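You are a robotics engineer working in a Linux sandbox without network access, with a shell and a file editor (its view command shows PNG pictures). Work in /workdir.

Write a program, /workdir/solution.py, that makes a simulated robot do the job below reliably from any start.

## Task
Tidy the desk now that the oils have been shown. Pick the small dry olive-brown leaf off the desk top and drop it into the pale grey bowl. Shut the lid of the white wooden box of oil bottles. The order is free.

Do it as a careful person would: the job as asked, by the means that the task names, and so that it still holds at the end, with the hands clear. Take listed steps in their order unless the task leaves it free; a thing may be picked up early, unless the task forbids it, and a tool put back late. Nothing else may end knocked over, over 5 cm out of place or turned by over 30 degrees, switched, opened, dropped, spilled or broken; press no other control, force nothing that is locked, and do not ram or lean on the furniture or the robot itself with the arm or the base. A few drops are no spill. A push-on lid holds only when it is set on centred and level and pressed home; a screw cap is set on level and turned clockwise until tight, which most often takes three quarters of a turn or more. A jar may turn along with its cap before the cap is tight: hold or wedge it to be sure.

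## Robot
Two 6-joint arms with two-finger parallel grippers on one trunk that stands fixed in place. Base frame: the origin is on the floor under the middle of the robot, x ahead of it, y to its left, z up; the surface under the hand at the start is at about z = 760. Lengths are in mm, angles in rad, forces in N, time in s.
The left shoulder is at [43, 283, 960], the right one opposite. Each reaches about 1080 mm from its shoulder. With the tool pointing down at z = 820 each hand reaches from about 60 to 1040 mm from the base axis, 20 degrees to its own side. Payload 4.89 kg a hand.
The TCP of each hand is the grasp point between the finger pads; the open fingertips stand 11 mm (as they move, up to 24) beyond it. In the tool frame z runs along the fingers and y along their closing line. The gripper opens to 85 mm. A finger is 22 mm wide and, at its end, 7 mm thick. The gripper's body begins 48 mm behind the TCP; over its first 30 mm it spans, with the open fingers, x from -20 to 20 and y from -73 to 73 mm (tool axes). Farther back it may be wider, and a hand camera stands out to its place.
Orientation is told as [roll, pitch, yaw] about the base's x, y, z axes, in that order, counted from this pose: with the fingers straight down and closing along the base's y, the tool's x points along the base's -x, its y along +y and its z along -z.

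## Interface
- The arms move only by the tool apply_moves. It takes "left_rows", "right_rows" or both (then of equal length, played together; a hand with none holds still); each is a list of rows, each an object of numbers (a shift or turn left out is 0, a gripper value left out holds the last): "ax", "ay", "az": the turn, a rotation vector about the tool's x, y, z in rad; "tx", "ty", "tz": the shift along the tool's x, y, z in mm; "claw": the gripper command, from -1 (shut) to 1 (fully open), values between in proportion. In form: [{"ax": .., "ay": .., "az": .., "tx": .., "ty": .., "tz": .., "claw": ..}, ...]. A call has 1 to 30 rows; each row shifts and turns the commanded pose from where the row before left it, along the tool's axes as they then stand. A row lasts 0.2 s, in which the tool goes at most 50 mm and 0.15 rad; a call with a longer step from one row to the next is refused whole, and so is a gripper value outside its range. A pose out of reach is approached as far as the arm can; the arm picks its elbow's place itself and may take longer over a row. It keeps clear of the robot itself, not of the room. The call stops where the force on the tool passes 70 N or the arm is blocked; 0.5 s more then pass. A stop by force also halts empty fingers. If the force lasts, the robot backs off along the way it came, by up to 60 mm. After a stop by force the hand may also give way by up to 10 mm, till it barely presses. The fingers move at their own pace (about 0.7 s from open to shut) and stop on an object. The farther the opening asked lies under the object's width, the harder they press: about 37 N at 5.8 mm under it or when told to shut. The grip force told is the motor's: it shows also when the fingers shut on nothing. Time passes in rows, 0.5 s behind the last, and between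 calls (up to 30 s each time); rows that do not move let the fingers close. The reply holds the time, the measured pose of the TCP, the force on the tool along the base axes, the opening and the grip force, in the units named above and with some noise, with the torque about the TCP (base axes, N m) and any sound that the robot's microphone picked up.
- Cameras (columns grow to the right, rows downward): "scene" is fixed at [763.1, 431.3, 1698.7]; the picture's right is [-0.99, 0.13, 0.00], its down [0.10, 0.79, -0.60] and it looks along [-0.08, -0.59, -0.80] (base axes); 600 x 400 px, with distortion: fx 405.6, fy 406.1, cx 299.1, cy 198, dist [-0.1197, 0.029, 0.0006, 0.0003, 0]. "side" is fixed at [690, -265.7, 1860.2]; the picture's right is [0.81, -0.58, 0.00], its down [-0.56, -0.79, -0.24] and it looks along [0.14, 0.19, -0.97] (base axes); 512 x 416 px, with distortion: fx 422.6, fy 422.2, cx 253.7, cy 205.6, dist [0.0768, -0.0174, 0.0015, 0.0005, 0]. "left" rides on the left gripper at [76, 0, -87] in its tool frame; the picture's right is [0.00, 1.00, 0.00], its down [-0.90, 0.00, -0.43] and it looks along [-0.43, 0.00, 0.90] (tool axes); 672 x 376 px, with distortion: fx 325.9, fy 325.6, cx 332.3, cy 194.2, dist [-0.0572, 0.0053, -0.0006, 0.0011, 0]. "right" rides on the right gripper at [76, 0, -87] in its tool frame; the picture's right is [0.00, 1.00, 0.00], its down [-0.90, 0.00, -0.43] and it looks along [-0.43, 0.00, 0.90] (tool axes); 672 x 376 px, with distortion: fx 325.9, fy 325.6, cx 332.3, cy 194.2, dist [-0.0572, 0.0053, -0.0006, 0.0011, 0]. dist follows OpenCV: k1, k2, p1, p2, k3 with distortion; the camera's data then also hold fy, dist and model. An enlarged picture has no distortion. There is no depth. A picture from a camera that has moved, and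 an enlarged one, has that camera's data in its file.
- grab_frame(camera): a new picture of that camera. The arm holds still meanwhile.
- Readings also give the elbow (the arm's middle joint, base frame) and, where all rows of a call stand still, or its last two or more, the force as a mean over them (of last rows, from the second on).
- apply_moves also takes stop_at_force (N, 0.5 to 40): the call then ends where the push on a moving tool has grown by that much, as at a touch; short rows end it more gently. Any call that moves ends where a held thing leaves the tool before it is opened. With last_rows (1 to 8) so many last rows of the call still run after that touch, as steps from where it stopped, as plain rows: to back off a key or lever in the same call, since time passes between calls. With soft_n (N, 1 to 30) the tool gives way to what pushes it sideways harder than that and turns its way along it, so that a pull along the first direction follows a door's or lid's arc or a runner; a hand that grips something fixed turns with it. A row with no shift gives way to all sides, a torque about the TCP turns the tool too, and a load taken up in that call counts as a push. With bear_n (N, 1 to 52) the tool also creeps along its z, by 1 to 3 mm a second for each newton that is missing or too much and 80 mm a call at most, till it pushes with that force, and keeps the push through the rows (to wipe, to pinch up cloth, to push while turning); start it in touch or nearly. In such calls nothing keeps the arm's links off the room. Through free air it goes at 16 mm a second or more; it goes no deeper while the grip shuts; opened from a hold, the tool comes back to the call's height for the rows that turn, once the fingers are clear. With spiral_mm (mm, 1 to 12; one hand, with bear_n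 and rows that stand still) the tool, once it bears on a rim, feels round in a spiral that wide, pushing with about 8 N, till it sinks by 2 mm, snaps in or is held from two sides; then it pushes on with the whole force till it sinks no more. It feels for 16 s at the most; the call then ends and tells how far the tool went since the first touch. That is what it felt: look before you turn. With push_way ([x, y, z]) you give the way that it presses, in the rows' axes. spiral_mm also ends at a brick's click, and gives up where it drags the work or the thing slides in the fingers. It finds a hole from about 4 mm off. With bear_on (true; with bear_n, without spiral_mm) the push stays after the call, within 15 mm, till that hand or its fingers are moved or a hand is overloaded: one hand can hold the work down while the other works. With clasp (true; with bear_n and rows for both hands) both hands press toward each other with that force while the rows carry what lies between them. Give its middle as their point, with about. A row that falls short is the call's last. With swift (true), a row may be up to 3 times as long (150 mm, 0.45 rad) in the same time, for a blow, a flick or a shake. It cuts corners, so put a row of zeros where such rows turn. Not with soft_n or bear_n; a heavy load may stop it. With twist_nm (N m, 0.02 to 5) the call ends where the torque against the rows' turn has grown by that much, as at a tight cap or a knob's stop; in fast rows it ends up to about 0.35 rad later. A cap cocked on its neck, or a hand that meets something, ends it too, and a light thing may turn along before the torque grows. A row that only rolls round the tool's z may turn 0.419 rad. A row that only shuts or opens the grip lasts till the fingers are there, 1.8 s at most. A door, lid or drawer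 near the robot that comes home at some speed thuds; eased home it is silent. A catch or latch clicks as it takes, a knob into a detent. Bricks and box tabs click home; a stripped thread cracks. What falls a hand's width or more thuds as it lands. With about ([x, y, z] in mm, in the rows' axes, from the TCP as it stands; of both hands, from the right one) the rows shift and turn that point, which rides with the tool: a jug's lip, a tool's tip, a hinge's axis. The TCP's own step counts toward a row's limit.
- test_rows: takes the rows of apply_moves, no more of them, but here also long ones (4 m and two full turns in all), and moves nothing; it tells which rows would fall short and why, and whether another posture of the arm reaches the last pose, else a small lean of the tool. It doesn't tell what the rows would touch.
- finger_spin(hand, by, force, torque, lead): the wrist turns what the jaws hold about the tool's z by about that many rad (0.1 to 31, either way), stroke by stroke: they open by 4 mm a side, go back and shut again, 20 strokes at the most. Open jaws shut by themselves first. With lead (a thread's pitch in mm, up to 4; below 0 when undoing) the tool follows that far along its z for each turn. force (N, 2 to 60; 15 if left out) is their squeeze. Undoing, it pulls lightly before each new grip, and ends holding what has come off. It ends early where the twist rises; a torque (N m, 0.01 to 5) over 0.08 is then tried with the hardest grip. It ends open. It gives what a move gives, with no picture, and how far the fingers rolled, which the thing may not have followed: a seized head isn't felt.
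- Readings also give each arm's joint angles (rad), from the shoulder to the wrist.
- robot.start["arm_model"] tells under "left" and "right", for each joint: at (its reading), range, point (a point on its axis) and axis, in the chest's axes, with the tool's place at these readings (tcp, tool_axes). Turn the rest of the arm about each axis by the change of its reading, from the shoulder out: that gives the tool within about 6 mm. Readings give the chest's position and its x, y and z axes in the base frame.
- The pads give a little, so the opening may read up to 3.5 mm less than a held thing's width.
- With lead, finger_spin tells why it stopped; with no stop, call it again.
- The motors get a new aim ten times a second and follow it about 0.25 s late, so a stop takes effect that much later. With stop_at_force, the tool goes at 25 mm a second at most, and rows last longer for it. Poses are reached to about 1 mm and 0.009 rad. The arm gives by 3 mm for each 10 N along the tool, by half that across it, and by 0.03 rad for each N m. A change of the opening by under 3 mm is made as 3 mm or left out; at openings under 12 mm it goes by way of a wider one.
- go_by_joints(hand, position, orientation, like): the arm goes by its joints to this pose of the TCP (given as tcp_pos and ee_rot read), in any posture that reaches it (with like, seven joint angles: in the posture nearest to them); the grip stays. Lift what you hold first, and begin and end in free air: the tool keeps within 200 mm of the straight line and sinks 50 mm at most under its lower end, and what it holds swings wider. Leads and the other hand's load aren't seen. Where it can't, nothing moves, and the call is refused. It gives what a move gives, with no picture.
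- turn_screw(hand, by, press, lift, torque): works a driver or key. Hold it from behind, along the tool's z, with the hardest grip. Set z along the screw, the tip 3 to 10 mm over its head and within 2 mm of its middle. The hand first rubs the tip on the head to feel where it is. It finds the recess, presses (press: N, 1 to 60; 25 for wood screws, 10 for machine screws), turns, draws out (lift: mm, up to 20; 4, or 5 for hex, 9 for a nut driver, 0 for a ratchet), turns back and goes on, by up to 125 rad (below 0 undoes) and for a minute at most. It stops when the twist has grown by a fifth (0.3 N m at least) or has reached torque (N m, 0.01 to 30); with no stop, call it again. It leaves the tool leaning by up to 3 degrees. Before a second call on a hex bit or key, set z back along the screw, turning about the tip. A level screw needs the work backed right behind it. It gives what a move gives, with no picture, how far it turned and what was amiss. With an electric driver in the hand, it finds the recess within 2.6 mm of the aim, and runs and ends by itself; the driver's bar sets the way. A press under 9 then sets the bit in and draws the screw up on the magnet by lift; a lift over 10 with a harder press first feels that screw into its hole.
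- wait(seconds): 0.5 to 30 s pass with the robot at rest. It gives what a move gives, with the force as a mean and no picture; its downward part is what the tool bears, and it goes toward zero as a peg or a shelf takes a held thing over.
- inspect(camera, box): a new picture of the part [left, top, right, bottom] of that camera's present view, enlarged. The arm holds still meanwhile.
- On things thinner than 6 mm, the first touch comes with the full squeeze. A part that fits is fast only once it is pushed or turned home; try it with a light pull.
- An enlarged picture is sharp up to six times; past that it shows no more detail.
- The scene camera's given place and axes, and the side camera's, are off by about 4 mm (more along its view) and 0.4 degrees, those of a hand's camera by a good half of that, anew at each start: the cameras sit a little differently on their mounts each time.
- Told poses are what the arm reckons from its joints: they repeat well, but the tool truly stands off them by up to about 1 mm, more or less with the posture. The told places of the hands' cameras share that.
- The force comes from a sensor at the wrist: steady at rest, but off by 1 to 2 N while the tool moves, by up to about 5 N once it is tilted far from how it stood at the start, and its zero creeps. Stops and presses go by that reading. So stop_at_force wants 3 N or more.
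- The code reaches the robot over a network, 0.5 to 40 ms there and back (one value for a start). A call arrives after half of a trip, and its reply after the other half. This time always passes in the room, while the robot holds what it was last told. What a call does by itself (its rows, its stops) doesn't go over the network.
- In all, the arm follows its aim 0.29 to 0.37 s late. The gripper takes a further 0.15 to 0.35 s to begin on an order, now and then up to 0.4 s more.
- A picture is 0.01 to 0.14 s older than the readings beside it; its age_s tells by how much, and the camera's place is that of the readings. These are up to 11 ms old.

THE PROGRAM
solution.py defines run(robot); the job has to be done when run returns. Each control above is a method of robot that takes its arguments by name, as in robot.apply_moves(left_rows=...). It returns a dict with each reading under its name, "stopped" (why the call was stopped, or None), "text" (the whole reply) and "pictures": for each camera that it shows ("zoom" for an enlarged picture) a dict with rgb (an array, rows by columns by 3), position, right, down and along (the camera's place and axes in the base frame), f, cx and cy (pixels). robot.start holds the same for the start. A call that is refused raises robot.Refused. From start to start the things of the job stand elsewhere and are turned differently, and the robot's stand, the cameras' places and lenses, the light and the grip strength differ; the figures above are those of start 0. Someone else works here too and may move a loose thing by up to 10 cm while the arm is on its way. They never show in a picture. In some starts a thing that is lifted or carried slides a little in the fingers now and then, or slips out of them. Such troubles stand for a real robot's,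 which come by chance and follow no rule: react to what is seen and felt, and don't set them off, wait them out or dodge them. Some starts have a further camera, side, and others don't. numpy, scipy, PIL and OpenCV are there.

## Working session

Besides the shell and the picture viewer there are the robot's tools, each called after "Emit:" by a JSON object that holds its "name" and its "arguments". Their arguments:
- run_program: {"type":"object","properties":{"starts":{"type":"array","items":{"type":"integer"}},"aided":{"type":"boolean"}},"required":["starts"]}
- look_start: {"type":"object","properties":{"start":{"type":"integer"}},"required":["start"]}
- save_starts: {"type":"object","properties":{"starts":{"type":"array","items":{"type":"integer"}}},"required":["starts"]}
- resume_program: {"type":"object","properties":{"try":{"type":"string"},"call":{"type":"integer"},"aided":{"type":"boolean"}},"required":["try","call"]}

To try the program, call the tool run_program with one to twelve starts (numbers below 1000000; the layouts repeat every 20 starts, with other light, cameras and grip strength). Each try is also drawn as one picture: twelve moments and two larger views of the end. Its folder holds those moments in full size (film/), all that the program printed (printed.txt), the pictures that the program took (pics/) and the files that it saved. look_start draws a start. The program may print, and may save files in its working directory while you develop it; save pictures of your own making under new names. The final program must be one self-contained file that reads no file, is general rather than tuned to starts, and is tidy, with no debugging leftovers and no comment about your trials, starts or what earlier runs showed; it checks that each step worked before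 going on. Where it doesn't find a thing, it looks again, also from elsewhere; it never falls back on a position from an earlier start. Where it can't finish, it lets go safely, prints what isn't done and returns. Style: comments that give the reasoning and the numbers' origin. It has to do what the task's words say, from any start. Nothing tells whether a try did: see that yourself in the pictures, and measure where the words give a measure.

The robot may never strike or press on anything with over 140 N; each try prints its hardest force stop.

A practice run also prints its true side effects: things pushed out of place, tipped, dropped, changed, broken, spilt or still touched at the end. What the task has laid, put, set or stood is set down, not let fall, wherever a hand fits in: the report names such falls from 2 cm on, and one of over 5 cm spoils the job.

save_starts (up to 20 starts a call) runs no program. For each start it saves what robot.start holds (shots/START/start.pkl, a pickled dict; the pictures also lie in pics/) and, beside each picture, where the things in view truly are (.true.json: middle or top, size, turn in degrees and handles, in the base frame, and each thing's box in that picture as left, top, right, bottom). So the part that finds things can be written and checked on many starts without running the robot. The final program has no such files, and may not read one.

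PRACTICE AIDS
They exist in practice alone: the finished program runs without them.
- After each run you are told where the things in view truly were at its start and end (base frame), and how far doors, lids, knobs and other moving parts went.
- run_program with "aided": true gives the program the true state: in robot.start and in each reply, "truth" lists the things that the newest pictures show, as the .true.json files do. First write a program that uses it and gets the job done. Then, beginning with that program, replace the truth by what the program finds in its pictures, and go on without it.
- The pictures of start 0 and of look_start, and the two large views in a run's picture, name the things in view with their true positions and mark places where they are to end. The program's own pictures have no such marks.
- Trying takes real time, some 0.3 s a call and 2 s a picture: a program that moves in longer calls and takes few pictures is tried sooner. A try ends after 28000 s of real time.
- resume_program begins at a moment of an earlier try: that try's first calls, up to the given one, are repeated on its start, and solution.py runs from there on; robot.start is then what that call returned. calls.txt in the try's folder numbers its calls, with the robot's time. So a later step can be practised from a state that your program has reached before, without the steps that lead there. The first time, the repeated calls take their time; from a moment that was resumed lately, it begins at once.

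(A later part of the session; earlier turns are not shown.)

```bash
cd /workdir && ls && wc -l src/*.py && cat mk.sh && cat src/a_head.py
```

```text
body.py
carve.py
ev.py
feat.py
green.npy
lib.py
mk.sh
mont.py
o.txt
o12.txt
ov.py
pics
pio.py
runs
shots
solution.py
src
start0
t1.py
t10.py
t11.py
t12.py
t13.py
t14.py
t15.py
t2.py
t3.py
t4.py
t5.py
t6.py
t7.py
t8.py
t9.py
tools_truth.py
v
  193 src/a_head.py
  340 src/b_see.py
  126 src/c_arm.py
   24 src/d_carry.py
   74 src/d_collect.py
  466 src/d_main.py
   27 src/x_grip.py
   50 src/x_grip2.py
   29 src/x_near.py
   18 src/x_slide.py
   43 src/z_dev.py
 1390 total
#!/bin/sh
cd /workdir; cat src/a_head.py src/b_see.py src/c_arm.py src/d_main.py $1 > solution.py; python3 -c "import solution"
"""Shut the box of oil bottles, then put the dry leaf into the grey bowl.

The right hand does both jobs: the left would have to reach through the taro plant.
Things are found in the hand camera's pictures by fitting their known shapes, and are
looked at again just before each step, since someone may have moved them.
Lengths are in mm, angles in rad, forces in N, all in the base frame unless noted.
"""
import itertools
from collections import namedtuple
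from functools import cached_property, lru_cache

import cv2
import numpy as np
from scipy import ndimage
from scipy.spatial.transform import Rotation

deg = np.radians
UP = np.array([0.0, 0.0, 1.0])

# Sizes of the things. Only their shapes are known beforehand, never their places.
DESK_Z = 760.0                                # the desk top, from the robot's description
LEAF_LENGTH, LEAF_WIDTH, LEAF_THICK = 24.0, 12.0, 3.0
BOWL_RADIUS, BOWL_FOOT, BOWL_HEIGHT = 75.0, 35.0, 68.0
BOWL_FLOOR = 10.0                             # its inner floor, above the desk
BOX_WIDTH, BOX_DEPTH, BOX_HEIGHT = 112.0, 120.0, 62.0   # the width runs along the hinge
BOX_WALL, LID_THICK = 6.0, 24.0
RIM_Z = DESK_Z + BOWL_HEIGHT
HINGE_Z = DESK_Z + BOX_HEIGHT
SHUT_Z = HINGE_Z + LID_THICK

# The hand, in tool axes, from the robot's description.
TIP = 24.0                                    # nearly shut fingertips, beyond the TCP
FINGER_HALF = 11.0
FULL_OPENING = 85.0
CAMERA_AT = np.array([76.0, 0.0, -87.0])
CAMERA_SLANT = np.arcsin(0.43)                # its view leans this much toward the fingers

# heading: the way the hand faces (its camera trails behind); lean: how far the fingers
# point that way from straight down. The closing line stays level in every such pose.
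Pose = namedtuple("Pose", "tcp heading lean")
Leaf = namedtuple("Leaf", "centre yaw score")  # yaw: the direction of its length
Box = namedtuple("Box", "centre yaw lid")     # yaw: along the hinge; lid: 0 when shut


class Setback(Exception):
    """An attempt at a step failed; the message tells why."""


class DeadEnd(Setback):
    """A setback that another attempt wouldn't cure."""


# ---------------------------------------------------------------------------- geometry

def turn(rotation_vector):
    return Rotation.from_rotvec(rotation_vector).as_matrix()


def level(angle):
    """The level unit vector of a compass direction."""
    return np.array([np.cos(angle), np.sin(angle), 0.0])


def at_height(point, z):
    return np.array([point[0], point[1], z], float)


def apart(a, b):
    """The distance between two points, seen from above."""
    return float(np.hypot(a[0] - b[0], a[1] - b[1]))


def wrap(angle):
    return (angle + np.pi) % (2 * np.pi) - np.pi


def corners(ranges):
    return np.array(list(itertools.product(*ranges)), float)


FINGERS_DOWN = np.diag([-1.0, 1.0, -1.0])


def tool_axes(heading, lean):
    """The tool's x, y and z as columns."""
    return turn([0, 0, heading]) @ turn([0, -lean, 0]) @ FINGERS_DOWN


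def tip_pose(point, heading, lean):
    """The pose whose lowest fingertip edge is at this point.

    Upright, that is the middle of the tip's face; from about 12 degrees of lean on, the
    far side of the face has risen above a leaf, and only the near edge counts.
    """
    edge = FINGER_HALF * np.clip(lean / deg(12), -1, 1)
    tcp = point - tool_axes(heading, lean) @ [edge, 0, TIP]
    tcp[2] = point[2] + TIP * np.cos(lean) + FINGER_HALF * abs(np.sin(lean))
    return Pose(tcp, heading, lean)


def hand_blocks(opening):
    """The hand as blocks (x, y and z ranges in tool axes), a little oversize.

    Pads, fingers and body are from the description, the rest from side-on pictures.
    """
    half = opening / 2
    one_side = [((-11, 11), (half - 1, half + 8), (-15, TIP)),             # pad
                ((-14, 14), (half, half + 15), (-30, 13)),                 # finger
                ((-18, 18), (0, half + 34), (-50, -22)),                   # links
                ((-20, 20), (0, max(66, half + 34)), (-95, -48))]          # knuckles
    other_side = [(x, (-y[1], -y[0]), z) for x, y, z in one_side]
    return one_side + other_side + [((-40, 40), (-40, 40), (-170, -90)),   # body
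                                    ((62, 100), (-16, 16), (-120, -80)),   # camera
                                    ((-58, -36), (-22, 22), (-140, -88))]  # counterpart


@lru_cache
def hand_cloud(opening):
    """Points all over the hand, in tool axes, at most 12 mm apart."""
    return np.vstack([corners([np.linspace(low, high, int((high - low) / 12) + 2) for low, high in block])
                      for block in hand_blocks(opening)])


def hand_points(pose, opening):
    return pose.tcp + hand_cloud(round(opening)) @ tool_axes(pose.heading, pose.lean).T


def camera_place(pose):
    return pose.tcp + tool_axes(pose.heading, pose.lean) @ CAMERA_AT


def lowest(pose, opening):
    return hand_points(pose, opening)[:, 2].min()


def raised(pose, floor, opening):
    """The same pose, lifted as far as needed to keep the whole hand above the floor."""
    return pose._replace(tcp=pose.tcp + UP * max(0.0, floor - lowest(pose, opening)))


def drawn_back(pose, height):
    """The pose from which the fingers go straight ahead, height mm down, to this one."""
    fingers = tool_axes(pose.heading, pose.lean)[:, 2]
    return pose._replace(tcp=pose.tcp + fingers * height / fingers[2])


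def box_frames(box):
    """Origin (the hinge's middle) and axes of the body and of the lid, as columns.

    Both run along the hinge, toward the front edge and out through the top.
    """
    along, front = level(box.yaw), level(box.yaw - np.pi / 2)
    hinge = at_height(box.centre, HINGE_Z) - front * BOX_DEPTH / 2
    cos, sin = np.cos(box.lid), np.sin(box.lid)
    return (hinge, np.column_stack([along, front, UP]),
            np.column_stack([along, cos * front + sin * UP, cos * UP - sin * front]))


BODY_BOUNDS = np.array([[-BOX_WIDTH / 2, 0, -BOX_HEIGHT], [BOX_WIDTH / 2, BOX_DEPTH, 0]])
LID_BOUNDS = np.array([[-BOX_WIDTH / 2, 0, 0], [BOX_WIDTH / 2, BOX_DEPTH, LID_THICK]])


def gap_to_box(points, box):
    hinge, body, lid = box_frames(box)
    gaps = []
    for axes, (low, high) in ((body, BODY_BOUNDS), (lid, LID_BOUNDS)):
        local = (points - hinge) @ axes
        gaps.append(np.linalg.norm(local - np.clip(local, low, high), axis=1))
    return np.minimum(*gaps)


def hidden_by_bowl(points, eye, bowl):
    """Which points on the desk lie behind the bowl? Its outside is taken as a stack of discs."""
    hidden = np.zeros(points.shape[:-1], bool)
    for share in np.linspace(0, 1, 5):
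        rays = points + (eye - points) * BOWL_HEIGHT * share ** 2 / (eye[2] - DESK_Z)
        radius = BOWL_FOOT + (BOWL_RADIUS - BOWL_FOOT) * share + 6     # with its place's error
        hidden |= np.linalg.norm(rays[..., :2] - bowl[:2], axis=-1) < radius
    return hidden


def gap_to_bowl(points, bowl):
    """Distance to the bowl's shell, from inside or outside.

    The wall's profile is taken as the lower part of a parabola from foot to rim.
    """
    share = np.linspace(0, 1, 20)
    wall = np.column_stack([BOWL_FOOT + (BOWL_RADIUS - BOWL_FOOT) * share,
                            DESK_Z + BOWL_FLOOR + (BOWL_HEIGHT - BOWL_FLOOR) * share ** 2])
    floor = np.column_stack([BOWL_FOOT * share, np.full(20, DESK_Z + BOWL_FLOOR)])
    section = np.column_stack([np.linalg.norm(points[:, :2] - bowl[:2], axis=1), points[:, 2]])
    return np.linalg.norm(section[:, None] - np.vstack([wall, floor]), axis=2).min(axis=1)
```

```bash
cd /workdir && cat src/b_see.py
```

```text
# ------------------------------------------------------------------------------ seeing

DESK_COLOUR = np.array([1.0, 0.61, 0.26])   # red, green and blue of its wood in average light
CAPS_SURE = 0.8     # of cap_grid: all nine caps in view give 0.83 to 0.97, six of them 0.7


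def blur(image, sigma):
    return cv2.GaussianBlur(np.asarray(image, np.float32), (0, 0), sigma)


def disc(radius, size):
    offsets = np.arange(-size, size + 1)
    return (np.hypot(*np.meshgrid(offsets, offsets)) <= radius).astype(np.float32)


def correlate(image, kernel):
    return cv2.filter2D(np.asarray(image, np.float32), -1, kernel.astype(np.float32),
                        borderType=cv2.BORDER_CONSTANT)


def saturation(rgb):
    return 1 - rgb.min(axis=-1) / np.maximum(rgb.max(axis=-1), 1)


def is_pale(rgb):
    """White or grey, even in the hand's shadow: a saturation up to 0.3, against the desk's 0.74."""
    return saturation(rgb) < 0.4


def is_woody(rgb):
    """Orange to olive: the bare desk, and the leaf on it."""
    return (saturation(rgb) > 0.42) & (rgb[..., 0] > rgb[..., 1]) & (rgb[..., 1] > rgb[..., 2] + 6)


def hue(rgb):
    """Of a warm colour: 0 for red, 1 for yellow. Shadows hardly change it."""
    return (rgb[..., 1] - rgb[..., 2]) / np.maximum(rgb[..., 0] - rgb[..., 2], 10)


def balanced(rgb):
    """The picture as in average light. The reference is the desk, which fills a fifth of it or more."""
    burnt = rgb[..., 0] > 247
    wood = rgb[is_woody(rgb) & (saturation(rgb) > 0.6) & ~burnt]
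    if len(wood) > 0.02 * burnt.size:
        rgb = rgb * np.clip(DESK_COLOUR / np.median(wood / wood[:, :1], axis=0), 0.7, 1.4)
    # Where red is overexposed, the wood would look as yellowish as the leaf: give it its hue back.
    red, green, blue = np.moveaxis(rgb, -1, 0)
    red = np.where(burnt, np.maximum(red, blue + (green - blue) / hue(255 * DESK_COLOUR)), red)
    return np.dstack([red, green, blue]).astype(np.float32)


def peaks(score, spacing, count):
    """Rows and columns of the highest local maxima, best first."""
    rows, columns = np.nonzero((score == ndimage.maximum_filter(score, spacing)) & (score > 0))
    best = np.argsort(-score[rows, columns])[:count]
    return list(zip(rows[best], columns[best]))


class View:
    """A picture with its camera. The hand's own camera is told where the fingers are."""

    def __init__(self, picture, pose=None, opening=0.0):
        self.camera = picture
        self.position = np.asarray(picture["position"], float)
        self.axes = np.column_stack([picture[name] for name in ("right", "down", "along")])
        self.rgb = balanced(picture["rgb"].astype(np.float32))
        self.clear = np.ones(self.rgb.shape[:2], np.uint8)
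        if pose is not None:
            tool = tool_axes(pose.heading, pose.lean)
            for block in hand_blocks(opening)[:8]:      # the rest is behind the camera
                local = (pose.tcp + corners(block) @ tool.T - self.position) @ self.axes
                outline = local[:, :2] / local[:, 2:] * picture["f"] + [picture["cx"], picture["cy"]]
                cv2.fillConvexPoly(self.clear, cv2.convexHull(outline.astype(np.int32)), 0)
            self.clear = cv2.erode(self.clear, np.ones((13, 13)))   # 2 mm of mounting error

    @cached_property
    def slopes(self):
        """Where blue gets brighter, by column and row; any clear edge has a length near 1."""
        by_row, by_column = np.gradient(blur(np.log(self.rgb[..., 2] + 15), 1.0))
        return np.dstack([by_column, by_row]) / (np.hypot(by_row, by_column) + 0.06)[..., None]

    def pixels(self, points):
        """Columns and rows of points (OpenCV's lens model); -1 for those far out of view."""
        local = (points - self.position) @ self.axes
        depth = np.maximum(local[..., 2], 1)
        x, y = local[..., 0] / depth, local[..., 1] / depth
        k1, k2, p1, p2, k3 = self.camera.get("dist", np.zeros(5))
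        r2 = x * x + y * y
        radial = 1 + r2 * (k1 + r2 * (k2 + r2 * k3))
        column = self.camera["cx"] + self.camera["f"] * (x * radial + 2 * p1 * x * y + p2 * (r2 + 2 * x * x))
        row = self.camera["cy"] + self.camera["f"] * (y * radial + 2 * p2 * x * y + p1 * (r2 + 2 * y * y))
        return np.where(r2[..., None] < 2.2, np.stack([column, row], -1), -1).astype(np.float32)

    def sample(self, image, points):
        """The image's values at a 2-D array of points, and which of them can be seen."""
        pixels = self.pixels(points)
        values = cv2.remap(image, pixels, None, cv2.INTER_LINEAR, borderMode=cv2.BORDER_REPLICATE)
        return values, cv2.remap(self.clear, pixels, None, cv2.INTER_NEAREST) > 0

    def from_above(self, z, scale, around=None, half=520.0):
        """The picture redrawn as a map of the level plane z, scale mm a pixel.

        Returns its colours, which pixels were seen and each pixel's place. By default the
        map is centred where the camera looks.
        """
        if around is None:
            around = self.position + self.axes[:, 2] * (z - self.position[2]) / self.axes[2, 2]
        offsets = np.arange(-half, half, scale)
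        x, y = np.meshgrid(around[0] + offsets, around[1] + offsets)
        places = np.stack([x, y, np.full_like(x, z)], axis=-1)
        return (*self.sample(self.rgb, places), places)


def see_leaves(view, bowl=None, around=None, half=520.0):
    """Leaf-like spots on the desk, the likeliest first.

    The leaf is about as bright as the wood's shadows and knots, but its hue lies 0.1 to 0.2
    above the wood's.
    """
    rgb, seen, places = view.from_above(DESK_Z + LEAF_THICK, 1.0, around, half)
    rgb = blur(rgb, 1.0)
    red, blue = rgb[..., 0], rgb[..., 2]
    wood = is_woody(rgb) & seen
    # A leaf has bare wood all round it, unless that is hidden by the bowl.
    telling = seen if bowl is None else wood | seen & ~hidden_by_bowl(places, view.position, bowl)

    def excess(feature):
        """Over the mean of the wood nearby."""
        return (feature - blur(feature * wood, 20) / (blur(wood, 20) + 1e-3)) * wood

    # The lamp's glint is yellowish too, but unlike the leaf it adds much blue.
    glint = np.maximum(excess(np.log(blue + 10)) - 0.15, 0)
    olive = blur(excess(hue(rgb)) - 0.25 * glint, 1.0)
    found = []
    for row, column in peaks(np.where(olive > 0.05, blur(olive, 2), 0), 25, 60):
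        window = np.s_[max(row - 32, 0):row + 33, max(column - 32, 0):column + 33]
        contrast = olive[row, column]
        labels, _ = ndimage.label(olive[window] > 0.45 * contrast)
        spot = labels == labels[row - window[0].start, column - window[1].start]
        if not 40 < spot.sum() < 480:               # it covers 210 mm^2 lying flat, 70 on its edge
            continue
        points = places[window][spot]
        spread, directions = np.linalg.eigh(np.cov(points[:, :2].T))
        width, length = 4 * np.sqrt(spread)         # an ellipse's diameters
        distance = ndimage.distance_transform_edt(~spot)
        ring = (distance > 4) & (distance < 14) & telling[window]
        bare = ring & wood[window] & (np.abs(olive[window]) < 0.4 * contrast)
        if (11 < length < 34 and 3.5 < width < 22 and contrast < 0.33
                and seen[window][distance < 3].all() and bare.sum() > 0.6 * max(ring.sum(), 500)
                and red[window][spot].mean() < 0.95 * red[window][bare].mean()):
            score = min(contrast, 0.15) * (bare.sum() / ring.sum()) ** 2
            if score > 0.065:                       # the leaf has 0.08 to 0.15, stains 0.06 at most
                found.append(Leaf(at_height(points.mean(axis=0), DESK_Z),
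                                  np.arctan2(directions[1, 1], directions[0, 1]), score))
    return sorted(found, key=lambda leaf: -leaf.score)


def bowl_match(view):
    """The best match of a pale disc with the rim's radius: its score (0 to 1) and centre."""
    scale = 2.0
    rgb, seen, places = view.from_above(RIM_Z, scale)
    radius = BOWL_RADIUS / scale
    size = int(radius) + 4
    # In blue the bowl is three times as bright as the desk. All clear edges count alike,
    # so the score is the share of the rim along which it gets brighter inward.
    by_row, by_column = np.gradient(blur(np.log(rgb[..., 2] + 15), 1.0))
    usable = cv2.erode(seen.astype(np.uint8), np.ones((5, 5)))
    weight = usable / (np.hypot(by_row, by_column) + 0.03)
    x, y = np.meshgrid(np.arange(-size, size + 1), np.arange(-size, size + 1))
    rim = np.exp(-0.5 * (np.hypot(x, y) - radius) ** 2)
    rim /= rim.sum()
    inward = -(correlate(by_column * weight, rim * x) + correlate(by_row * weight, rim * y)) / radius
    inside = disc(radius - 3, size)
    pale = correlate(is_pale(rgb) & seen, inside) / (correlate(seen, inside) + 1)
    score = inward / np.maximum(correlate(usable, rim), 0.5) * (pale > 0.8)
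    best = np.unravel_index(score.argmax(), score.shape)
    return score[best], places[best]


def see_bowl(view):
    """The middle of the bowl's rim, or None."""
    score, centre = bowl_match(view)
    return centre if score > 0.64 else None


def see_over_bowl(view, bowl):
    """Is it grey all round the spot where the bowl's floor should be?"""
    rgb, seen, _ = view.from_above(DESK_Z + BOWL_FLOOR, 1.0, bowl, BOWL_FOOT)
    return seen.any() and is_pale(rgb[seen]).mean() > 0.75


def see_leaf_in_bowl(view, bowl):
    """Is there a leaf-sized patch of colour on the bowl's grey inside?"""
    rgb, seen, places = view.from_above(DESK_Z + BOWL_FLOOR, 1.0, bowl, 130)
    share = (view.position[2] - RIM_Z) / (view.position[2] - DESK_Z - BOWL_FLOOR)
    at_rim = view.position + share * (places - view.position)   # where each ray passes the rim
    inside = seen & (np.linalg.norm(at_rim - bowl, axis=-1) < BOWL_RADIUS - 6)
    if not inside.any():
        return False
    colour = saturation(blur(rgb, 1.0))
    labels, _ = ndimage.label(inside & (colour > np.median(colour[inside]) + 0.22))
    return any(30 < area < 700 for area in np.bincount(labels.ravel())[1:])


def box_edges(box, eye):
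    """Points on those edges of body and lid that face the eye, and the edges' directions."""
    hinge, body, lid = box_frames(box)
    parts = ((body, BODY_BOUNDS), (lid, LID_BOUNDS))
    points, directions = [], []
    for axes, bounds in parts:
        mouth = np.array([[BOX_WALL - BOX_WIDTH / 2, BOX_WALL, 0],
                          [BOX_WIDTH / 2 - BOX_WALL, BOX_DEPTH - BOX_WALL, 0]])
        for block in (bounds, mouth):
            for a, b in itertools.combinations(np.unique(corners(block.T), axis=0), 2):
                if np.count_nonzero(a != b) == 1:
                    shares = np.linspace(0.1, 0.9, int(np.abs(b - a).max() / 12) + 1)[:, None]
                    points.extend(hinge + (a + shares * (b - a)) @ axes.T)
                    directions.extend([axes @ np.sign(b - a)] * len(shares))
    points, directions = np.array(points), np.array(directions)
    shown = np.ones(len(points), bool)
    for axes, (low, high) in parts:     # slab test of the line of sight, on blocks 0.5 mm smaller
        start, ray = (points - hinge) @ axes, (eye - points) @ axes + 1e-9
        cuts = np.stack([(low + 0.5 - start) / ray, (high - 0.5 - start) / ray])
        shown &= np.maximum(cuts.min(axis=0).max(axis=1), 0) > cuts.max(axis=0).min(axis=1)
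    if box.lid < deg(5):                # shut: the joint is a hairline, the mouth is hidden
        shown &= np.abs(points[:, 2] - HINGE_Z) > 1
    return points[shown], directions[shown]


def edge_scores(view, box, moves):
    """How well the box's edges lie on the picture's, for each of these shifts.

    1 would mean a sharp edge all along the model; a true fit has 0.4 to 0.5.
    """
    points, directions = box_edges(box, view.position)
    along = view.pixels(points + directions) - view.pixels(points)
    along /= np.linalg.norm(along, axis=1, keepdims=True) + 1e-6
    slopes, seen = view.sample(view.slopes, points + moves[:, None])
    # Slopes across an edge count for it, slopes along it against: clutter cancels out.
    votes = (slopes ** 2).sum(axis=-1) - 2 * (slopes * along).sum(axis=-1) ** 2
    return (votes * seen).sum(axis=1) / np.maximum(seen.sum(axis=1), 0.7 * len(points))


def fit_box(views, guess, shifts, yaws, lids):
    """The (score, box) that suits all views best, among these changes of a guess."""
    moves = corners([shifts, shifts, (0,)])
    fits = []
    for yaw, lid in itertools.product(yaws, lids):
        box = Box(guess.centre, wrap(guess.yaw + yaw), guess.lid + lid)
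        scores = np.mean([edge_scores(view, box, moves) for view in views], axis=0)
        fits.append((scores.max(), box._replace(centre=box.centre + moves[scores.argmax()])))
    return max(fits, key=lambda fit: fit[0])


def cap_grid(view):
    """The best match of three rows of three bottle caps: its score, middle and direction.

    The caps are 21 mm across, stand 34 mm apart, and are pale among dark bottles.
    """
    scale = 2.0
    rgb, seen, places = view.from_above(HINGE_Z, scale)
    cap, surround = disc(8 / scale, 10), disc(18 / scale, 10) - disc(13 / scale, 10)
    contrast = correlate(np.log(rgb[..., 2] + 15), cap / cap.sum() - surround / surround.sum())
    whole = correlate(is_pale(rgb) & seen, cap) > 0.8 * cap.sum()
    # Each cap counts once, however bright, and may stand 4 mm off its place.
    caps = blur(cv2.dilate(np.tanh(np.maximum(contrast, 0) * whole / 0.6), disc(4 / scale, 2).astype(np.uint8)), 1.0)
    matches = []
    for yaw in deg(np.arange(0, 90, 5)):
        grid = np.zeros((51, 51))
        for x, y, _ in np.rint(corners([(-34, 0, 34), (-34, 0, 34), (0,)]) @ turn(yaw * UP).T / scale).astype(int):
            grid[25 + y, 25 + x] = 1 / 9
        score = correlate(caps, grid)
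        best = np.unravel_index(score.argmax(), score.shape)
        matches.append((score[best], at_height(places[best], DESK_Z), yaw))
    return max(matches, key=lambda match: match[0])


def lid_is_plain(view, box):
    """Is the top of this shut box pale and even, apart from its faint lettering?"""
    hinge, _, lid = box_frames(box)
    along, front = np.meshgrid(np.arange(-48, 49, 2), np.arange(8, 113, 2))
    rgb, seen = view.sample(view.rgb, hinge + np.dstack([along, front, along * 0 + LID_THICK]) @ lid.T)
    if seen.mean() < 0.7:
        return False
    rgb = rgb[seen]
    return (is_pale(rgb) & (rgb[:, 1] > 0.7 * np.median(rgb[:, 1]))).mean() > 0.9


def lid_support(view, box):
    """How much of the open lid's outline is box-coloured rather than desk-coloured.

    In units of the lid's area, -1 to 1. The raw wood inside has a saturation under 0.5.
    """
    hinge, body, lid = box_frames(box)
    outline = np.zeros_like(view.clear)
    for axes, bounds, value in ((lid, LID_BOUNDS, 1), (body, BODY_BOUNDS, 0)):
        pixels = view.pixels(hinge + corners(bounds.T) @ axes.T)
        if (pixels == -1).all(axis=1).any():
            return 0.0
        cv2.fillConvexPoly(outline, cv2.convexHull(pixels.astype(np.int32)), value)
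    votes = np.where(saturation(view.rgb[(outline & view.clear) > 0]) < 0.53, 1, -2).sum()
    pixel = np.linalg.norm(hinge - view.position) / view.camera["f"]
    return np.clip(votes * pixel ** 2 / (BOX_WIDTH * BOX_DEPTH), -1, 1)


def see_open_box(views):
    """The open box, known by its caps, or None. Each of its sides is tried for the hinge."""
    score, centre, yaw = max(map(cap_grid, views), key=lambda match: match[0])
    if score < CAPS_SURE:
        return None
    fits = []
    for quarter in deg([0, 90, 180, 270]):
        _, box = fit_box(views, Box(centre, yaw + quarter, deg(87)), np.arange(-8, 9, 2),
                         deg([-3, 0, 3]), deg(np.arange(-24, 25, 4)))
        score, box = fit_box(views, box, np.arange(-2, 3), deg(np.arange(-2, 3)), deg(np.arange(-6, 7, 2)))
        fits.append((score, np.mean([lid_support(view, box) for view in views]), box))
    score, support, box = max(fits, key=lambda fit: fit[0] + 0.2 * fit[1])
    return box if score > 0.3 and support > 0.15 else None


def see_shut_box(view, box):
    """The box with its lid down, where it was or else within 10 cm of there; or None."""
    shut = box._replace(lid=0.0)
    for shifts, yaws in ((np.arange(-6, 7, 2), [0]), (np.arange(-104, 105, 2), np.arange(-30, 31, 3))):
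        _, found = fit_box([view], shut, shifts, deg(yaws), [0])
        score, found = fit_box([view], found, np.arange(-2, 3), deg(np.arange(-2, 3)), [0])
        if score > 0.3 and lid_is_plain(view, found):
            return found
    return None


def doubtful(points, views):
    """Which points may lie inside some thing: those seen, but never against bare wood."""
    seen_at_all, free = np.zeros(len(points), bool), np.zeros(len(points), bool)
    for view in views:
        rgb, seen = view.sample(view.rgb, points[None])
        seen_at_all |= seen[0]
        free |= seen[0] & is_woody(rgb[0]) & (saturation(rgb[0]) > 0.55)    # the floor has 0.4
    return seen_at_all & ~free
```

```bash
cd /workdir && cat src/c_arm.py
```

```text
# ----------------------------------------------------------------------------- the arm

class Reach:
    """The right arm's kinematics, from the model that the robot tells at the start."""

    MIN_BEND = 0.35     # at the elbow: leaves about 12 mm of reach for the model's 6 mm error

    def __init__(self, start):
        model = start["arm_model"]["right"]
        chest = np.array(start["chest position"], float)
        real = [i for i, axis in enumerate(model["axis"]) if np.any(axis)]
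        self.home = np.array(model["at"])[real]
        self.limits = np.array(model["range"])[real]
        self.points = np.array(model["point"])[real] + chest
        self.axes = np.array(model["axis"])[real]
        self.tcp = np.array(model["tcp"]) + chest
        self.tool = np.array(model["tool_axes"]).T

    def bearing(self, point):
        """The direction in which a point lies from the arm's base."""
        return np.arctan2(point[1] - self.points[0, 1], point[0] - self.points[0, 0])

    def _forward(self, joints):
        rotation, shift, points, axes = np.eye(3), np.zeros(3), [], []
        steps = turn(self.axes * (joints - self.home)[:, None])
        for point, axis, step in zip(self.points, self.axes, steps):
            points.append(rotation @ point + shift)
            axes.append(rotation @ axis)
            shift = shift + rotation @ (point - step @ point)
            rotation = rotation @ step
        return rotation @ self.tcp + shift, rotation @ self.tool, np.array(points), np.array(axes)

    def wrist(self, pose):
        """The places of the three wrist joints at this pose, or None if it is out of reach."""
        lever = 300.0   # weighs turns against shifts: about the hand's length
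        goal = tool_axes(pose.heading, pose.lean)
        joints = self.home.copy()
        for _ in range(40):
            tcp, tool, points, axes = self._forward(joints)
            error = np.r_[pose.tcp - tcp, lever * Rotation.from_matrix(goal @ tool.T).as_rotvec()]
            if np.linalg.norm(error) < 1:
                return points[3:] if joints[2] >= self.MIN_BEND else None
            jacobian = np.vstack([np.cross(axes, tcp - points).T, lever * axes.T])
            step = jacobian.T @ np.linalg.solve(jacobian @ jacobian.T + 100 * np.eye(6), error)
            joints = np.clip(joints + step * min(1, 0.3 / np.abs(step).max()), *self.limits.T)
        return None

    def allows(self, *poses):
        return all(self.wrist(pose) is not None for pose in poses)


class Hand:
    """Moves one hand through poses and keeps its latest readings."""

    def __init__(self, robot, side):
        self.robot, self.side, self.readings = robot, side, robot.start

    @property
    def opening(self):
        return self.readings[f"{self.side}_width"]

    @property
    def axes(self):
        return Rotation.from_euler("xyz", self.readings[f"{self.side}_ee_rot"]).as_matrix() @ FINGERS_DOWN

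    @property
    def pose(self):
        _, closing, fingers = self.axes.T
        heading = np.arctan2(-closing[0], closing[1])
        return Pose(np.array(self.readings[f"{self.side}_tcp_pos"], float), heading,
                    np.arctan2(fingers @ level(heading), -fingers[2]))

    def _play(self, rows, **options):
        self.readings = self.robot.apply_moves(**{f"{self.side}_rows": rows}, **options)
        return self.readings["stopped"]

    def move(self, *poses, step=35.0, touch=None):
        """Go through the poses, step mm a row. Returns why it stopped early, or None.

        With touch (N) the move is slow and ends where the hand meets that much force.
        Heading and lean change evenly, so the wrist never turns through its end stop.
        """
        here, axes, rows = self.pose, self.axes, []
        for goal in poses:
            shift = goal.tcp - here.tcp
            swing = np.array([goal.heading - here.heading, goal.lean - here.lean])
            # 0.12 rad a row stays under the limit of 0.15 with the readings' error added.
            count = int(max(np.linalg.norm(shift) / step, np.linalg.norm(swing) / 0.12)) + 1
            for done in np.arange(1, count + 1) / count:
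                after = tool_axes(*([here.heading, here.lean] + done * swing))
                values = np.r_[axes.T @ shift / count, Rotation.from_matrix(axes.T @ after).as_rotvec()]
                rows.append(dict(zip(("tx", "ty", "tz", "ax", "ay", "az"), map(float, values))))
                axes = after
            here = goal
        options = {"stop_at_force": touch} if touch else {}
        for first in range(0, len(rows), 30):
            stopped = self._play(rows[first:first + 30], **options)
            if stopped:
                return stopped
        return None

    def go(self, *poses, step=35.0, touch=None):
        """Like move, where nothing should be in the way: the last pose has to be reached."""
        stopped = self.move(*poses, step=step, touch=touch)
        if stopped:
            raise Setback(f"the hand was stopped: {stopped}")
        if np.linalg.norm(self.pose.tcp - poses[-1].tcp) > 8:
            raise Setback("the arm fell short of its pose")

    def _set_fingers(self, openings):
        self._play([{"claw": 2 * float(opening) / FULL_OPENING - 1} for opening in openings])

    def open_to(self, opening):
        """Set the fingers' opening; 0 grips."""
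        if opening == 0 or abs(opening - self.opening) > 3:     # smaller changes aren't made
            self._set_fingers([opening])

    def close_in(self):
        """Narrow the fingers by the least steps there are: a leaf hit at full speed may shoot away."""
        self._set_fingers(np.arange(self.opening - 3.1, 7, -3.1))

    def grip(self):
        """Shut the fingers. Is there something between them, if only the leaf by its faces?"""
        self.open_to(0)
        return self.opening > LEAF_THICK / 2
```

```bash
cd /workdir && sed -n 1,420p src/d_main.py
```

```text
# ----------------------------------------------------------------------------- the job

LOW_FLOOR = SHUT_Z + 19     # the hand travels above this: the shut box is the highest low thing
HIGH_FLOOR = HINGE_Z + BOX_DEPTH + 38                   # and above this near the open lid
PARKED = Pose(np.array([420.0, 330.0, 1170.0]), 0.0, 0.0)   # the left hand, by its own shoulder
# Spots to aim the camera at, and from how far round, to cover the desk within the arm's reach.
LOOKOUTS = (((850, -380), 0.0), ((780, -100), 0.0), ((880, 0), 0.4), ((950, -250), -0.5), ((650, -300), 0.0))

LOOK_HEIGHTS = (LOW_FLOOR - DESK_Z, 25)     # of the fingertips, on the way down to the leaf

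Grip = namedtuple("Grip", "pose opening")


class Job:
    """The two steps, and what is known of the desk so far."""

    def __init__(self, robot):
        self.robot = robot
        self.reach = Reach(robot.start)
        self.hand = Hand(robot, "right")
        self.box = self.bowl = None
        self.leaf_near = None       # where the leaf was last seen or held
        self.taken_from = None      # the pose in which the leaf now held was gripped
        self.failed_grips = []
        self.slid = np.zeros(3)     # how far the hand has pushed the bowl
        self.overview = []          # the latest pictures of the whole desk

    # ------------------------------------------------------------------------- looking

    def in_the_open(self, points, margin):
        """Plants, fish bowl and lamp stand behind the box. Are these points in front of its hinge's line?"""
        if self.box is None:
            return True
        hinge, body, _ = box_frames(self.box)
        return np.all((points - hinge) @ body[:, 1] > margin)

    def roomy(self, pose):
        """Is the pose in reach, with the wrist's joints (55 mm in radius) 25 mm clear of the tall things?"""
        wrist = self.reach.wrist(pose)
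        return wrist is not None and self.in_the_open(wrist, 80)

    def view_pose(self, target, distance, floor, swing, high, least_lean):
        """The most upright pose that shows the target, high rad above the picture's middle.

        The fingers fill the picture below its middle. swing: how far round to the right the
        camera goes. A target too far off for that is looked at from farther away.
        """
        heading = self.reach.bearing(target) + swing
        for extra, lean in itertools.product((0, 80, 160), np.arange(least_lean, deg(51), deg(5))):
            slant = lean + CAMERA_SLANT - high
            camera = target - (distance + extra) * (np.sin(slant) * level(heading) - np.cos(slant) * UP)
            pose = Pose(camera - tool_axes(heading, lean) @ CAMERA_AT, heading, lean)
            pose = raised(pose, floor, self.hand.opening)
            if self.roomy(pose):
                return pose
        return None

    def look(self):
        picture = self.robot.grab_frame(camera="right")["pictures"]["right"]
        return View(picture, self.hand.pose, self.hand.opening)

    def looks_at(self, target, distance, floor, swings, high=deg(8), least_lean=0.0):
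        """Views of a point from one side after another, for as long as the caller asks."""
        for swing in swings:
            pose = self.view_pose(target, distance, floor, swing, high, least_lean)
            if pose is not None:
                self.hand.go(pose)
                yield self.look()

    def fixed_views(self):
        for camera in ("scene", "side"):
            if camera in self.robot.start["pictures"]:
                yield View(self.robot.grab_frame(camera=camera)["pictures"][camera])

    def survey(self, aside=0.0):
        """Views of the whole desk: the hand camera's from high up, then the fixed cameras'."""
        self.overview = []
        lookouts = (self.looks_at(at_height(spot, DESK_Z), 520, HIGH_FLOOR + 20, [swing + aside], high=0.0)
                    for spot, swing in LOOKOUTS)
        for view in itertools.chain(itertools.chain.from_iterable(lookouts), self.fixed_views()):
            self.overview.append(view)
            yield view

    def rise(self, floor):
        """Draw the fingers straight back until the whole hand is above the floor."""
        missing = floor - lowest(self.hand.pose, self.hand.opening)
        if missing > 2:
            self.hand.go(drawn_back(self.hand.pose, missing), step=15)

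    def attempts(self, count, step, floor):
        """Try a step up to count times, drawing back after each setback. Did it work?"""
        for attempt in range(count):
            try:
                if attempt:
                    self.rise(floor)
                step(attempt)
                return True
            except (Setback, self.robot.Refused) as why:
                print(f"{step.__name__}, attempt {attempt + 1}: {why}")
                if isinstance(why, DeadEnd):
                    break
        return False

    # ------------------------------------------------------------------------- the lid

    def box_places(self):
        """Rough places of the open box, from more and more views."""
        if self.box is not None:
            yield self.box.centre
        for view in itertools.chain(self.fixed_views(), self.survey()):
            score, centre, _ = cap_grid(view)
            if score > CAPS_SURE:
                yield centre

    def box_views(self, centre, swings):
        # From the front right the lid hides no caps, and the arm stays away from the plant.
        return self.looks_at(at_height(centre, SHUT_Z), 360, HIGH_FLOOR, swings, high=deg(14))

    def measure_box(self):
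        """Fit the box to two close views: in one alone, the lid's angle is ambiguous."""
        for centre in itertools.islice(self.box_places(), 4):
            views = list(self.box_views(centre, (0.7, 0.3)))
            box = see_open_box(views) if views else None
            if box is None and views and self.box is not None:
                shut = see_shut_box(views[-1], self.box)
                if shut is not None:    # it looks shut but didn't feel so: go over it again
                    box = shut._replace(lid=self.box.lid)
            if box is not None:
                self.box = box
                return
        if self.box is None:
            raise Setback("the open box is nowhere to be seen")

    def lid_path(self):
        """Poses above and behind the lid, and the arc on which the fingertips bring it down."""
        heading = self.reach.bearing(self.box.centre)

        def beside_lid(angle, out, lean):
            """Fingertips near the lid's free edge, where it takes least force; out: from its mouth."""
            hinge, _, lid = box_frames(self.box._replace(lid=angle))
            tips = hinge + lid @ [-15, BOX_DEPTH - 17, out]
            return Pose(tips - TIP * tool_axes(heading, lean)[:, 2], heading, lean)

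        # From 30 degrees on, the hand's body passes over the lid's edge rather than into it.
        for lean in deg(np.arange(30, 61, 5)):
            behind = beside_lid(self.box.lid, LID_THICK + 42, lean)
            # 14 mm off the top, the fingers' sides just touch it; the last pose lies well in it.
            arc = [beside_lid(angle, LID_THICK + 14, lean) for angle in np.linspace(self.box.lid, 0, 9)]
            path = [raised(behind, HIGH_FLOOR - 10, 0), behind, *arc, beside_lid(0, LID_THICK - 2, lean)]
            if self.reach.allows(*path):
                return path
        raise Setback("the lid is out of reach")

    def shut_lid(self, attempt):
        self.measure_box()
        above, behind, *arc = self.lid_path()
        self.hand.go(above)
        self.hand.go(behind, step=10, touch=5)
        # The lid yields to under 5 N, so the first firm touch is on the shut box.
        self.hand.move(*arc, step=10, touch=5 + 3 * attempt)
        felt_at = lowest(self.hand.pose, 0)
        self.hand.go(raised(self.hand.pose, felt_at + 50, 0), step=15)
        if abs(felt_at - SHUT_Z) > 4:
            raise Setback(f"the fingers stopped {felt_at - SHUT_Z:.0f} mm above the shut lid's height")
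        for view in self.box_views(self.box.centre, (0.3, 0.7)):
            shut = see_shut_box(view, self.box)
            if shut is not None:
                self.box = shut
                return
        raise Setback("the lid doesn't look shut")

    # ------------------------------------------------------------------------ the leaf

    def track_bowl(self, view):
        """Take the bowl's place from this view. Was it in there?"""
        bowl = see_bowl(view)
        if bowl is None or not self.in_the_open(bowl, 0):     # the fish bowl is round and grey too
            return False
        self.bowl = bowl
        return True

    def bowl_views(self):
        return self.looks_at(self.bowl, 230, LOW_FLOOR + 15, (0.0, 0.7, -0.7), high=deg(8))

    def find_bowl(self):
        """Look where it last was, then all over the desk."""
        nearby = self.bowl_views() if self.bowl is not None else ()
        if not any(map(self.track_bowl, itertools.chain(nearby, self.survey()))):
            self.bowl = None
            raise Setback("the bowl is nowhere to be seen")

    def leaf_is_in_bowl(self):
        for _ in range(2):
            bowl_seen = False
            for view in self.bowl_views():
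                if self.track_bowl(view):
                    bowl_seen = True
                    if see_leaf_in_bowl(view, self.bowl):
                        return True
            if bowl_seen:
                break
            self.find_bowl()
        return False

    def leaf_among(self, views, spot):
        """The leaf and the first of these views that shows it, within 150 mm of the spot."""
        for view in views:
            self.track_bowl(view)
            leaves = see_leaves(view, self.bowl, spot, 180)
            if leaves:
                self.leaf_near = leaves[0].centre
                return leaves[0], view
        return None

    def leaf_close_up(self, spot):
        return self.leaf_among(self.looks_at(at_height(spot, DESK_Z), 260, LOW_FLOOR + 10, (0.0, 0.8, -0.8)), spot)

    def leaf_under_rim(self):
        """Look in under the bowl's overhang from every side in reach. That takes a slant of 25 degrees."""
        def views():
            for swing in deg([0, -45, 45, -90, 90, -125, 125]):
                foot = at_height(self.bowl, DESK_Z) - 55 * level(self.reach.bearing(self.bowl) + swing)
                yield from self.looks_at(foot, 260, LOW_FLOOR + 10, [swing], high=deg(12), least_lean=deg(20))
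        return self.leaf_among(views(), self.bowl)

    def search_leaf(self):
        """Survey the desk and look closely at each leaf-like spot; then again from another side."""
        for aside in (0.0, 0.6):
            tried = []
            for view in self.survey(aside):
                self.track_bowl(view)
                for leaf in see_leaves(view, self.bowl)[:2]:
                    if all(apart(leaf.centre, spot) > 40 for spot in tried):
                        tried.append(leaf.centre)
                        found = self.leaf_close_up(leaf.centre)
                        if found:
                            return found
            found = self.leaf_under_rim() if self.bowl is not None else None
            if found:
                return found
        raise DeadEnd("the leaf is nowhere to be seen")

    def gap(self, points):
        """The least gap between these points and the bowl or the box."""
        gap = gap_to_bowl(points, self.bowl).min()
        return gap if self.box is None else min(gap, gap_to_box(points, self.box).min())

    def clearance(self, pose, opening):
        """The gap that the hand keeps on its way in to this pose."""
        points = np.vstack([hand_points(drawn_back(pose, height), opening) for height in (0, 40, 80)])
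        return self.gap(points[points[:, 2] < HINGE_Z + BOX_DEPTH])

    def grip_options(self, leaf):
        """Ways to pinch the leaf, with their costs. Best is upright, with the pads square to it."""
        for swing, lean in itertools.product(range(-180, 180, 10), (0, *range(15, 41, 5), *range(-35, -14, 5))):
            pose = tip_pose(leaf.centre, wrap(leaf.yaw + deg(swing)), deg(lean))
            twist = abs(wrap(pose.heading - self.reach.bearing(leaf.centre)))
            failures = sum(apart(pose.tcp, old.tcp) < 25 and abs(wrap(pose.heading - old.heading)) < 0.4
                           for old in self.failed_grips)
            askew = abs((swing + 90) % 180 - 90)    # 0: across its width; 90: by its tips
            # Upright pads reach the desk all along their width and turn the leaf straight. Leaning
            # ones are low at one edge only, and ride up on a corner that meets them beside it.
            if lean and 10 < askew < 90 or failures > 1 or twist > deg(125):    # inside the last joint's range
                continue
            cost = {0: 0, 90: 4}.get(askew, 25) + (8 + 0.3 * abs(lean) if lean else 0) + 3 * twist + 20 * failures
            # 11 mm to spare at each pad, for the camera's error and the leaf's curl.
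            opening = 22 + np.hypot(LEAF_LENGTH * np.sin(deg(askew)), LEAF_WIDTH * np.cos(deg(askew)))
            yield cost, Grip(pose, opening)

    def plan_grip(self, leaf, view):
        """The cheapest grip for which there is room and reach, with the leaf in sight; or None."""
        best_cost, best = np.inf, None
        for cost, grip in sorted(self.grip_options(leaf), key=lambda option: option[0]):
            if cost >= best_cost:
                break
            looks = [drawn_back(grip.pose, height) for height in LOOK_HEIGHTS]
            sight = np.vstack([np.linspace(leaf.centre, camera_place(pose), 25) for pose in looks])
            gap = self.clearance(*grip)
            if gap < 6 or self.gap(sight) < 10 or not all(map(self.roomy, (grip.pose, *looks))):
                continue
            # Other things, such as the keyboard, are known only as what hides the wood.
            points = hand_points(*grip)
            lowness = np.exp((DESK_Z - points[:, 2]) / 30)
            cost += 2 * max(20 - gap, 0) + 150 * np.average(doubtful(points, [view, *self.overview]), weights=lowness)
            if cost < best_cost:
                best_cost, best = cost, grip
        return best

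    def leaf_again(self, leaf):
        found = self.leaf_among([self.look()], leaf.centre)
        if not found:
            raise Setback("the leaf is no longer in view")
        return found

    def hover(self, leaf, view):
        """Go over the leaf, and plan anew while it looks different from there. Returns leaf and grip."""
        for _ in range(4):
            grip = self.plan_grip(leaf, view)
            if grip is None:
                self.make_room(leaf)
                raise Setback("the leaf lay too near the bowl, which now stands aside")
            self.hand.open_to(grip.opening)
            self.hand.go(drawn_back(grip.pose, LOOK_HEIGHTS[0]))
            self.failed_grips.append(grip.pose)     # until it has worked
            planned, (leaf, view) = leaf, self.leaf_again(leaf)
            if (apart(leaf.centre, planned.centre) < 8 and abs(np.sin(leaf.yaw - planned.yaw)) < np.sin(deg(7))
                    and self.clearance(*grip) > 3):
                return leaf, Grip(tip_pose(leaf.centre, grip.pose.heading, grip.pose.lean), grip.opening)
        raise Setback("the leaf doesn't look the same twice")

    def pick(self, leaf, view):
        """Pinch the leaf off the desk, with a last look just before."""
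        leaf, (pose, opening) = self.hover(leaf, view)
        self.hand.go(drawn_back(pose, LOOK_HEIGHTS[1]), step=10, touch=4)
        if apart(self.leaf_again(leaf)[0].centre, leaf.centre) > 10:
            raise Setback("the leaf has been moved")
        # The leaf is 3 mm thick, so the tips have to rest on the desk: feel for it, straight down.
        self.hand.go(raised(pose, DESK_Z + 8, opening), step=5, touch=4)
        self.hand.move(pose._replace(tcp=pose.tcp - 6 * UP), step=2, touch=3)
        if lowest(self.hand.pose, opening) > DESK_Z + LEAF_THICK / 2:
            raise Setback("the fingers met something above the desk")
        # 2 mm more of the arm's give are 7 N, which keep the tips down while they shut.
        self.hand.go(self.hand.pose._replace(tcp=self.hand.pose.tcp - 2 * UP))
        self.hand.close_in()
        if not self.hand.grip():
            self.hand.open_to(opening)
            raise Setback("the fingers shut on nothing")
        self.failed_grips.clear()
        self.taken_from = self.hand.pose
        self.hand.go(raised(self.hand.pose, DESK_Z + 8, opening), step=5)
        self.rise(LOW_FLOOR)

    def drop_pose(self):
        """The leaf 15 mm over the middle of the bowl's floor, the hand as upright as it gets."""
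        spot = at_height(self.bowl, DESK_Z + BOWL_FLOOR + 15)
        for swing, lean in itertools.product((0.0, 0.4), deg(np.arange(0, 41, 5))):
            pose = tip_pose(spot, self.reach.bearing(spot) + swing, lean)
            if self.roomy(pose) and self.roomy(raised(pose, LOW_FLOOR, 0)) and self.clearance(pose, 30) > 5:
                return pose
        raise Setback("the bowl is out of reach")

    def drop(self):
        """Carry the leaf over the bowl, make sure of the bowl, go down into it and let go."""
        for _ in range(4):
            pose = self.drop_pose()
            self.hand.go(raised(pose, LOW_FLOOR, 0), step=25)
            aimed_at = self.bowl
            if not self.track_bowl(self.look()):
                self.find_bowl()
            if apart(self.bowl, aimed_at) < 15:
                break
        else:
            raise Setback("the bowl isn't under the hand")
        pose = self.drop_pose()
        self.hand.go(raised(pose, RIM_Z + 10, 0), pose, step=10, touch=4)
        if not self.hand.grip():
            raise Setback("the leaf has slipped out")
        if not see_over_bowl(self.look(), self.bowl):
            raise Setback("the bowl has been moved")
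        self.hand.open_to(self.hand.opening + 14)
        self.taken_from = None
        self.hand.go(raised(self.hand.pose, LOW_FLOOR, 0), step=15)

    def find_leaf(self):
        """The leaf on the desk and a close view of it; None if it lies in the bowl."""
        if self.taken_from is not None:     # it slipped out somewhere under the hand
            self.taken_from, self.leaf_near = None, self.hand.pose.tcp
        if self.bowl is not None and self.leaf_is_in_bowl():    # this also checks the bowl's place
            return None
        found = self.leaf_close_up(self.leaf_near) if self.leaf_near is not None else None
        found = found or self.search_leaf()
        if self.bowl is None:
            self.find_bowl()
        return found

    def tidy_leaf(self, attempt):
        """Go on from whatever the last attempt left: the leaf held, on the desk or in the bowl."""
        if not self.hand.grip():
            found = self.find_leaf()
            if found is None:
                return
            self.pick(*found)
        self.drop()
        self.leaf_near = self.bowl
        self.hand.open_to(0)
        if not self.leaf_is_in_bowl():
            raise Setback("the leaf isn't to be seen in the bowl")

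    def stand_clear(self, attempt):
        """Lay the leaf back if it is still held, and lift the hand away."""
        self.rise(LOW_FLOOR)
        if self.taken_from is not None and self.hand.grip():
            self.hand.go(drawn_back(self.taken_from, LOW_FLOOR - DESK_Z), step=25)
            self.hand.move(self.taken_from, step=5, touch=3)
            self.hand.open_to(self.hand.opening + 14)
            self.taken_from = None
        self.rise(LOW_FLOOR + 50)

    # ------------------------------------------------------- a bowl that is in the way

    def slide_path(self, shift):
        """Poses in which the shut fingers push the bowl from inside, low down, where it can't tip."""
        way = shift / np.linalg.norm(shift)
        middle = at_height(self.bowl, DESK_Z + BOWL_FLOOR + 15)
        # At this height the fingers meet the wall 45 mm from the middle. They back off at the end.
        tips = (middle + 15 * way, middle + 45 * way + shift, middle + 15 * way + shift)
        for lean in deg(np.arange(0, 31, 5)):
            inside, pushed, eased = (tip_pose(tip, self.reach.bearing(middle), lean) for tip in tips)
            path = (raised(inside, LOW_FLOOR, 0), inside, pushed, eased, raised(eased, LOW_FLOOR, 0))
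            if all(map(self.roomy, path)):
                return path
        return None

    def slide_bowl(self, shift):
        path = self.slide_path(shift)
        if path is None:
            raise DeadEnd("the bowl is out of reach")
        above, inside, pushed, eased, away = path
```

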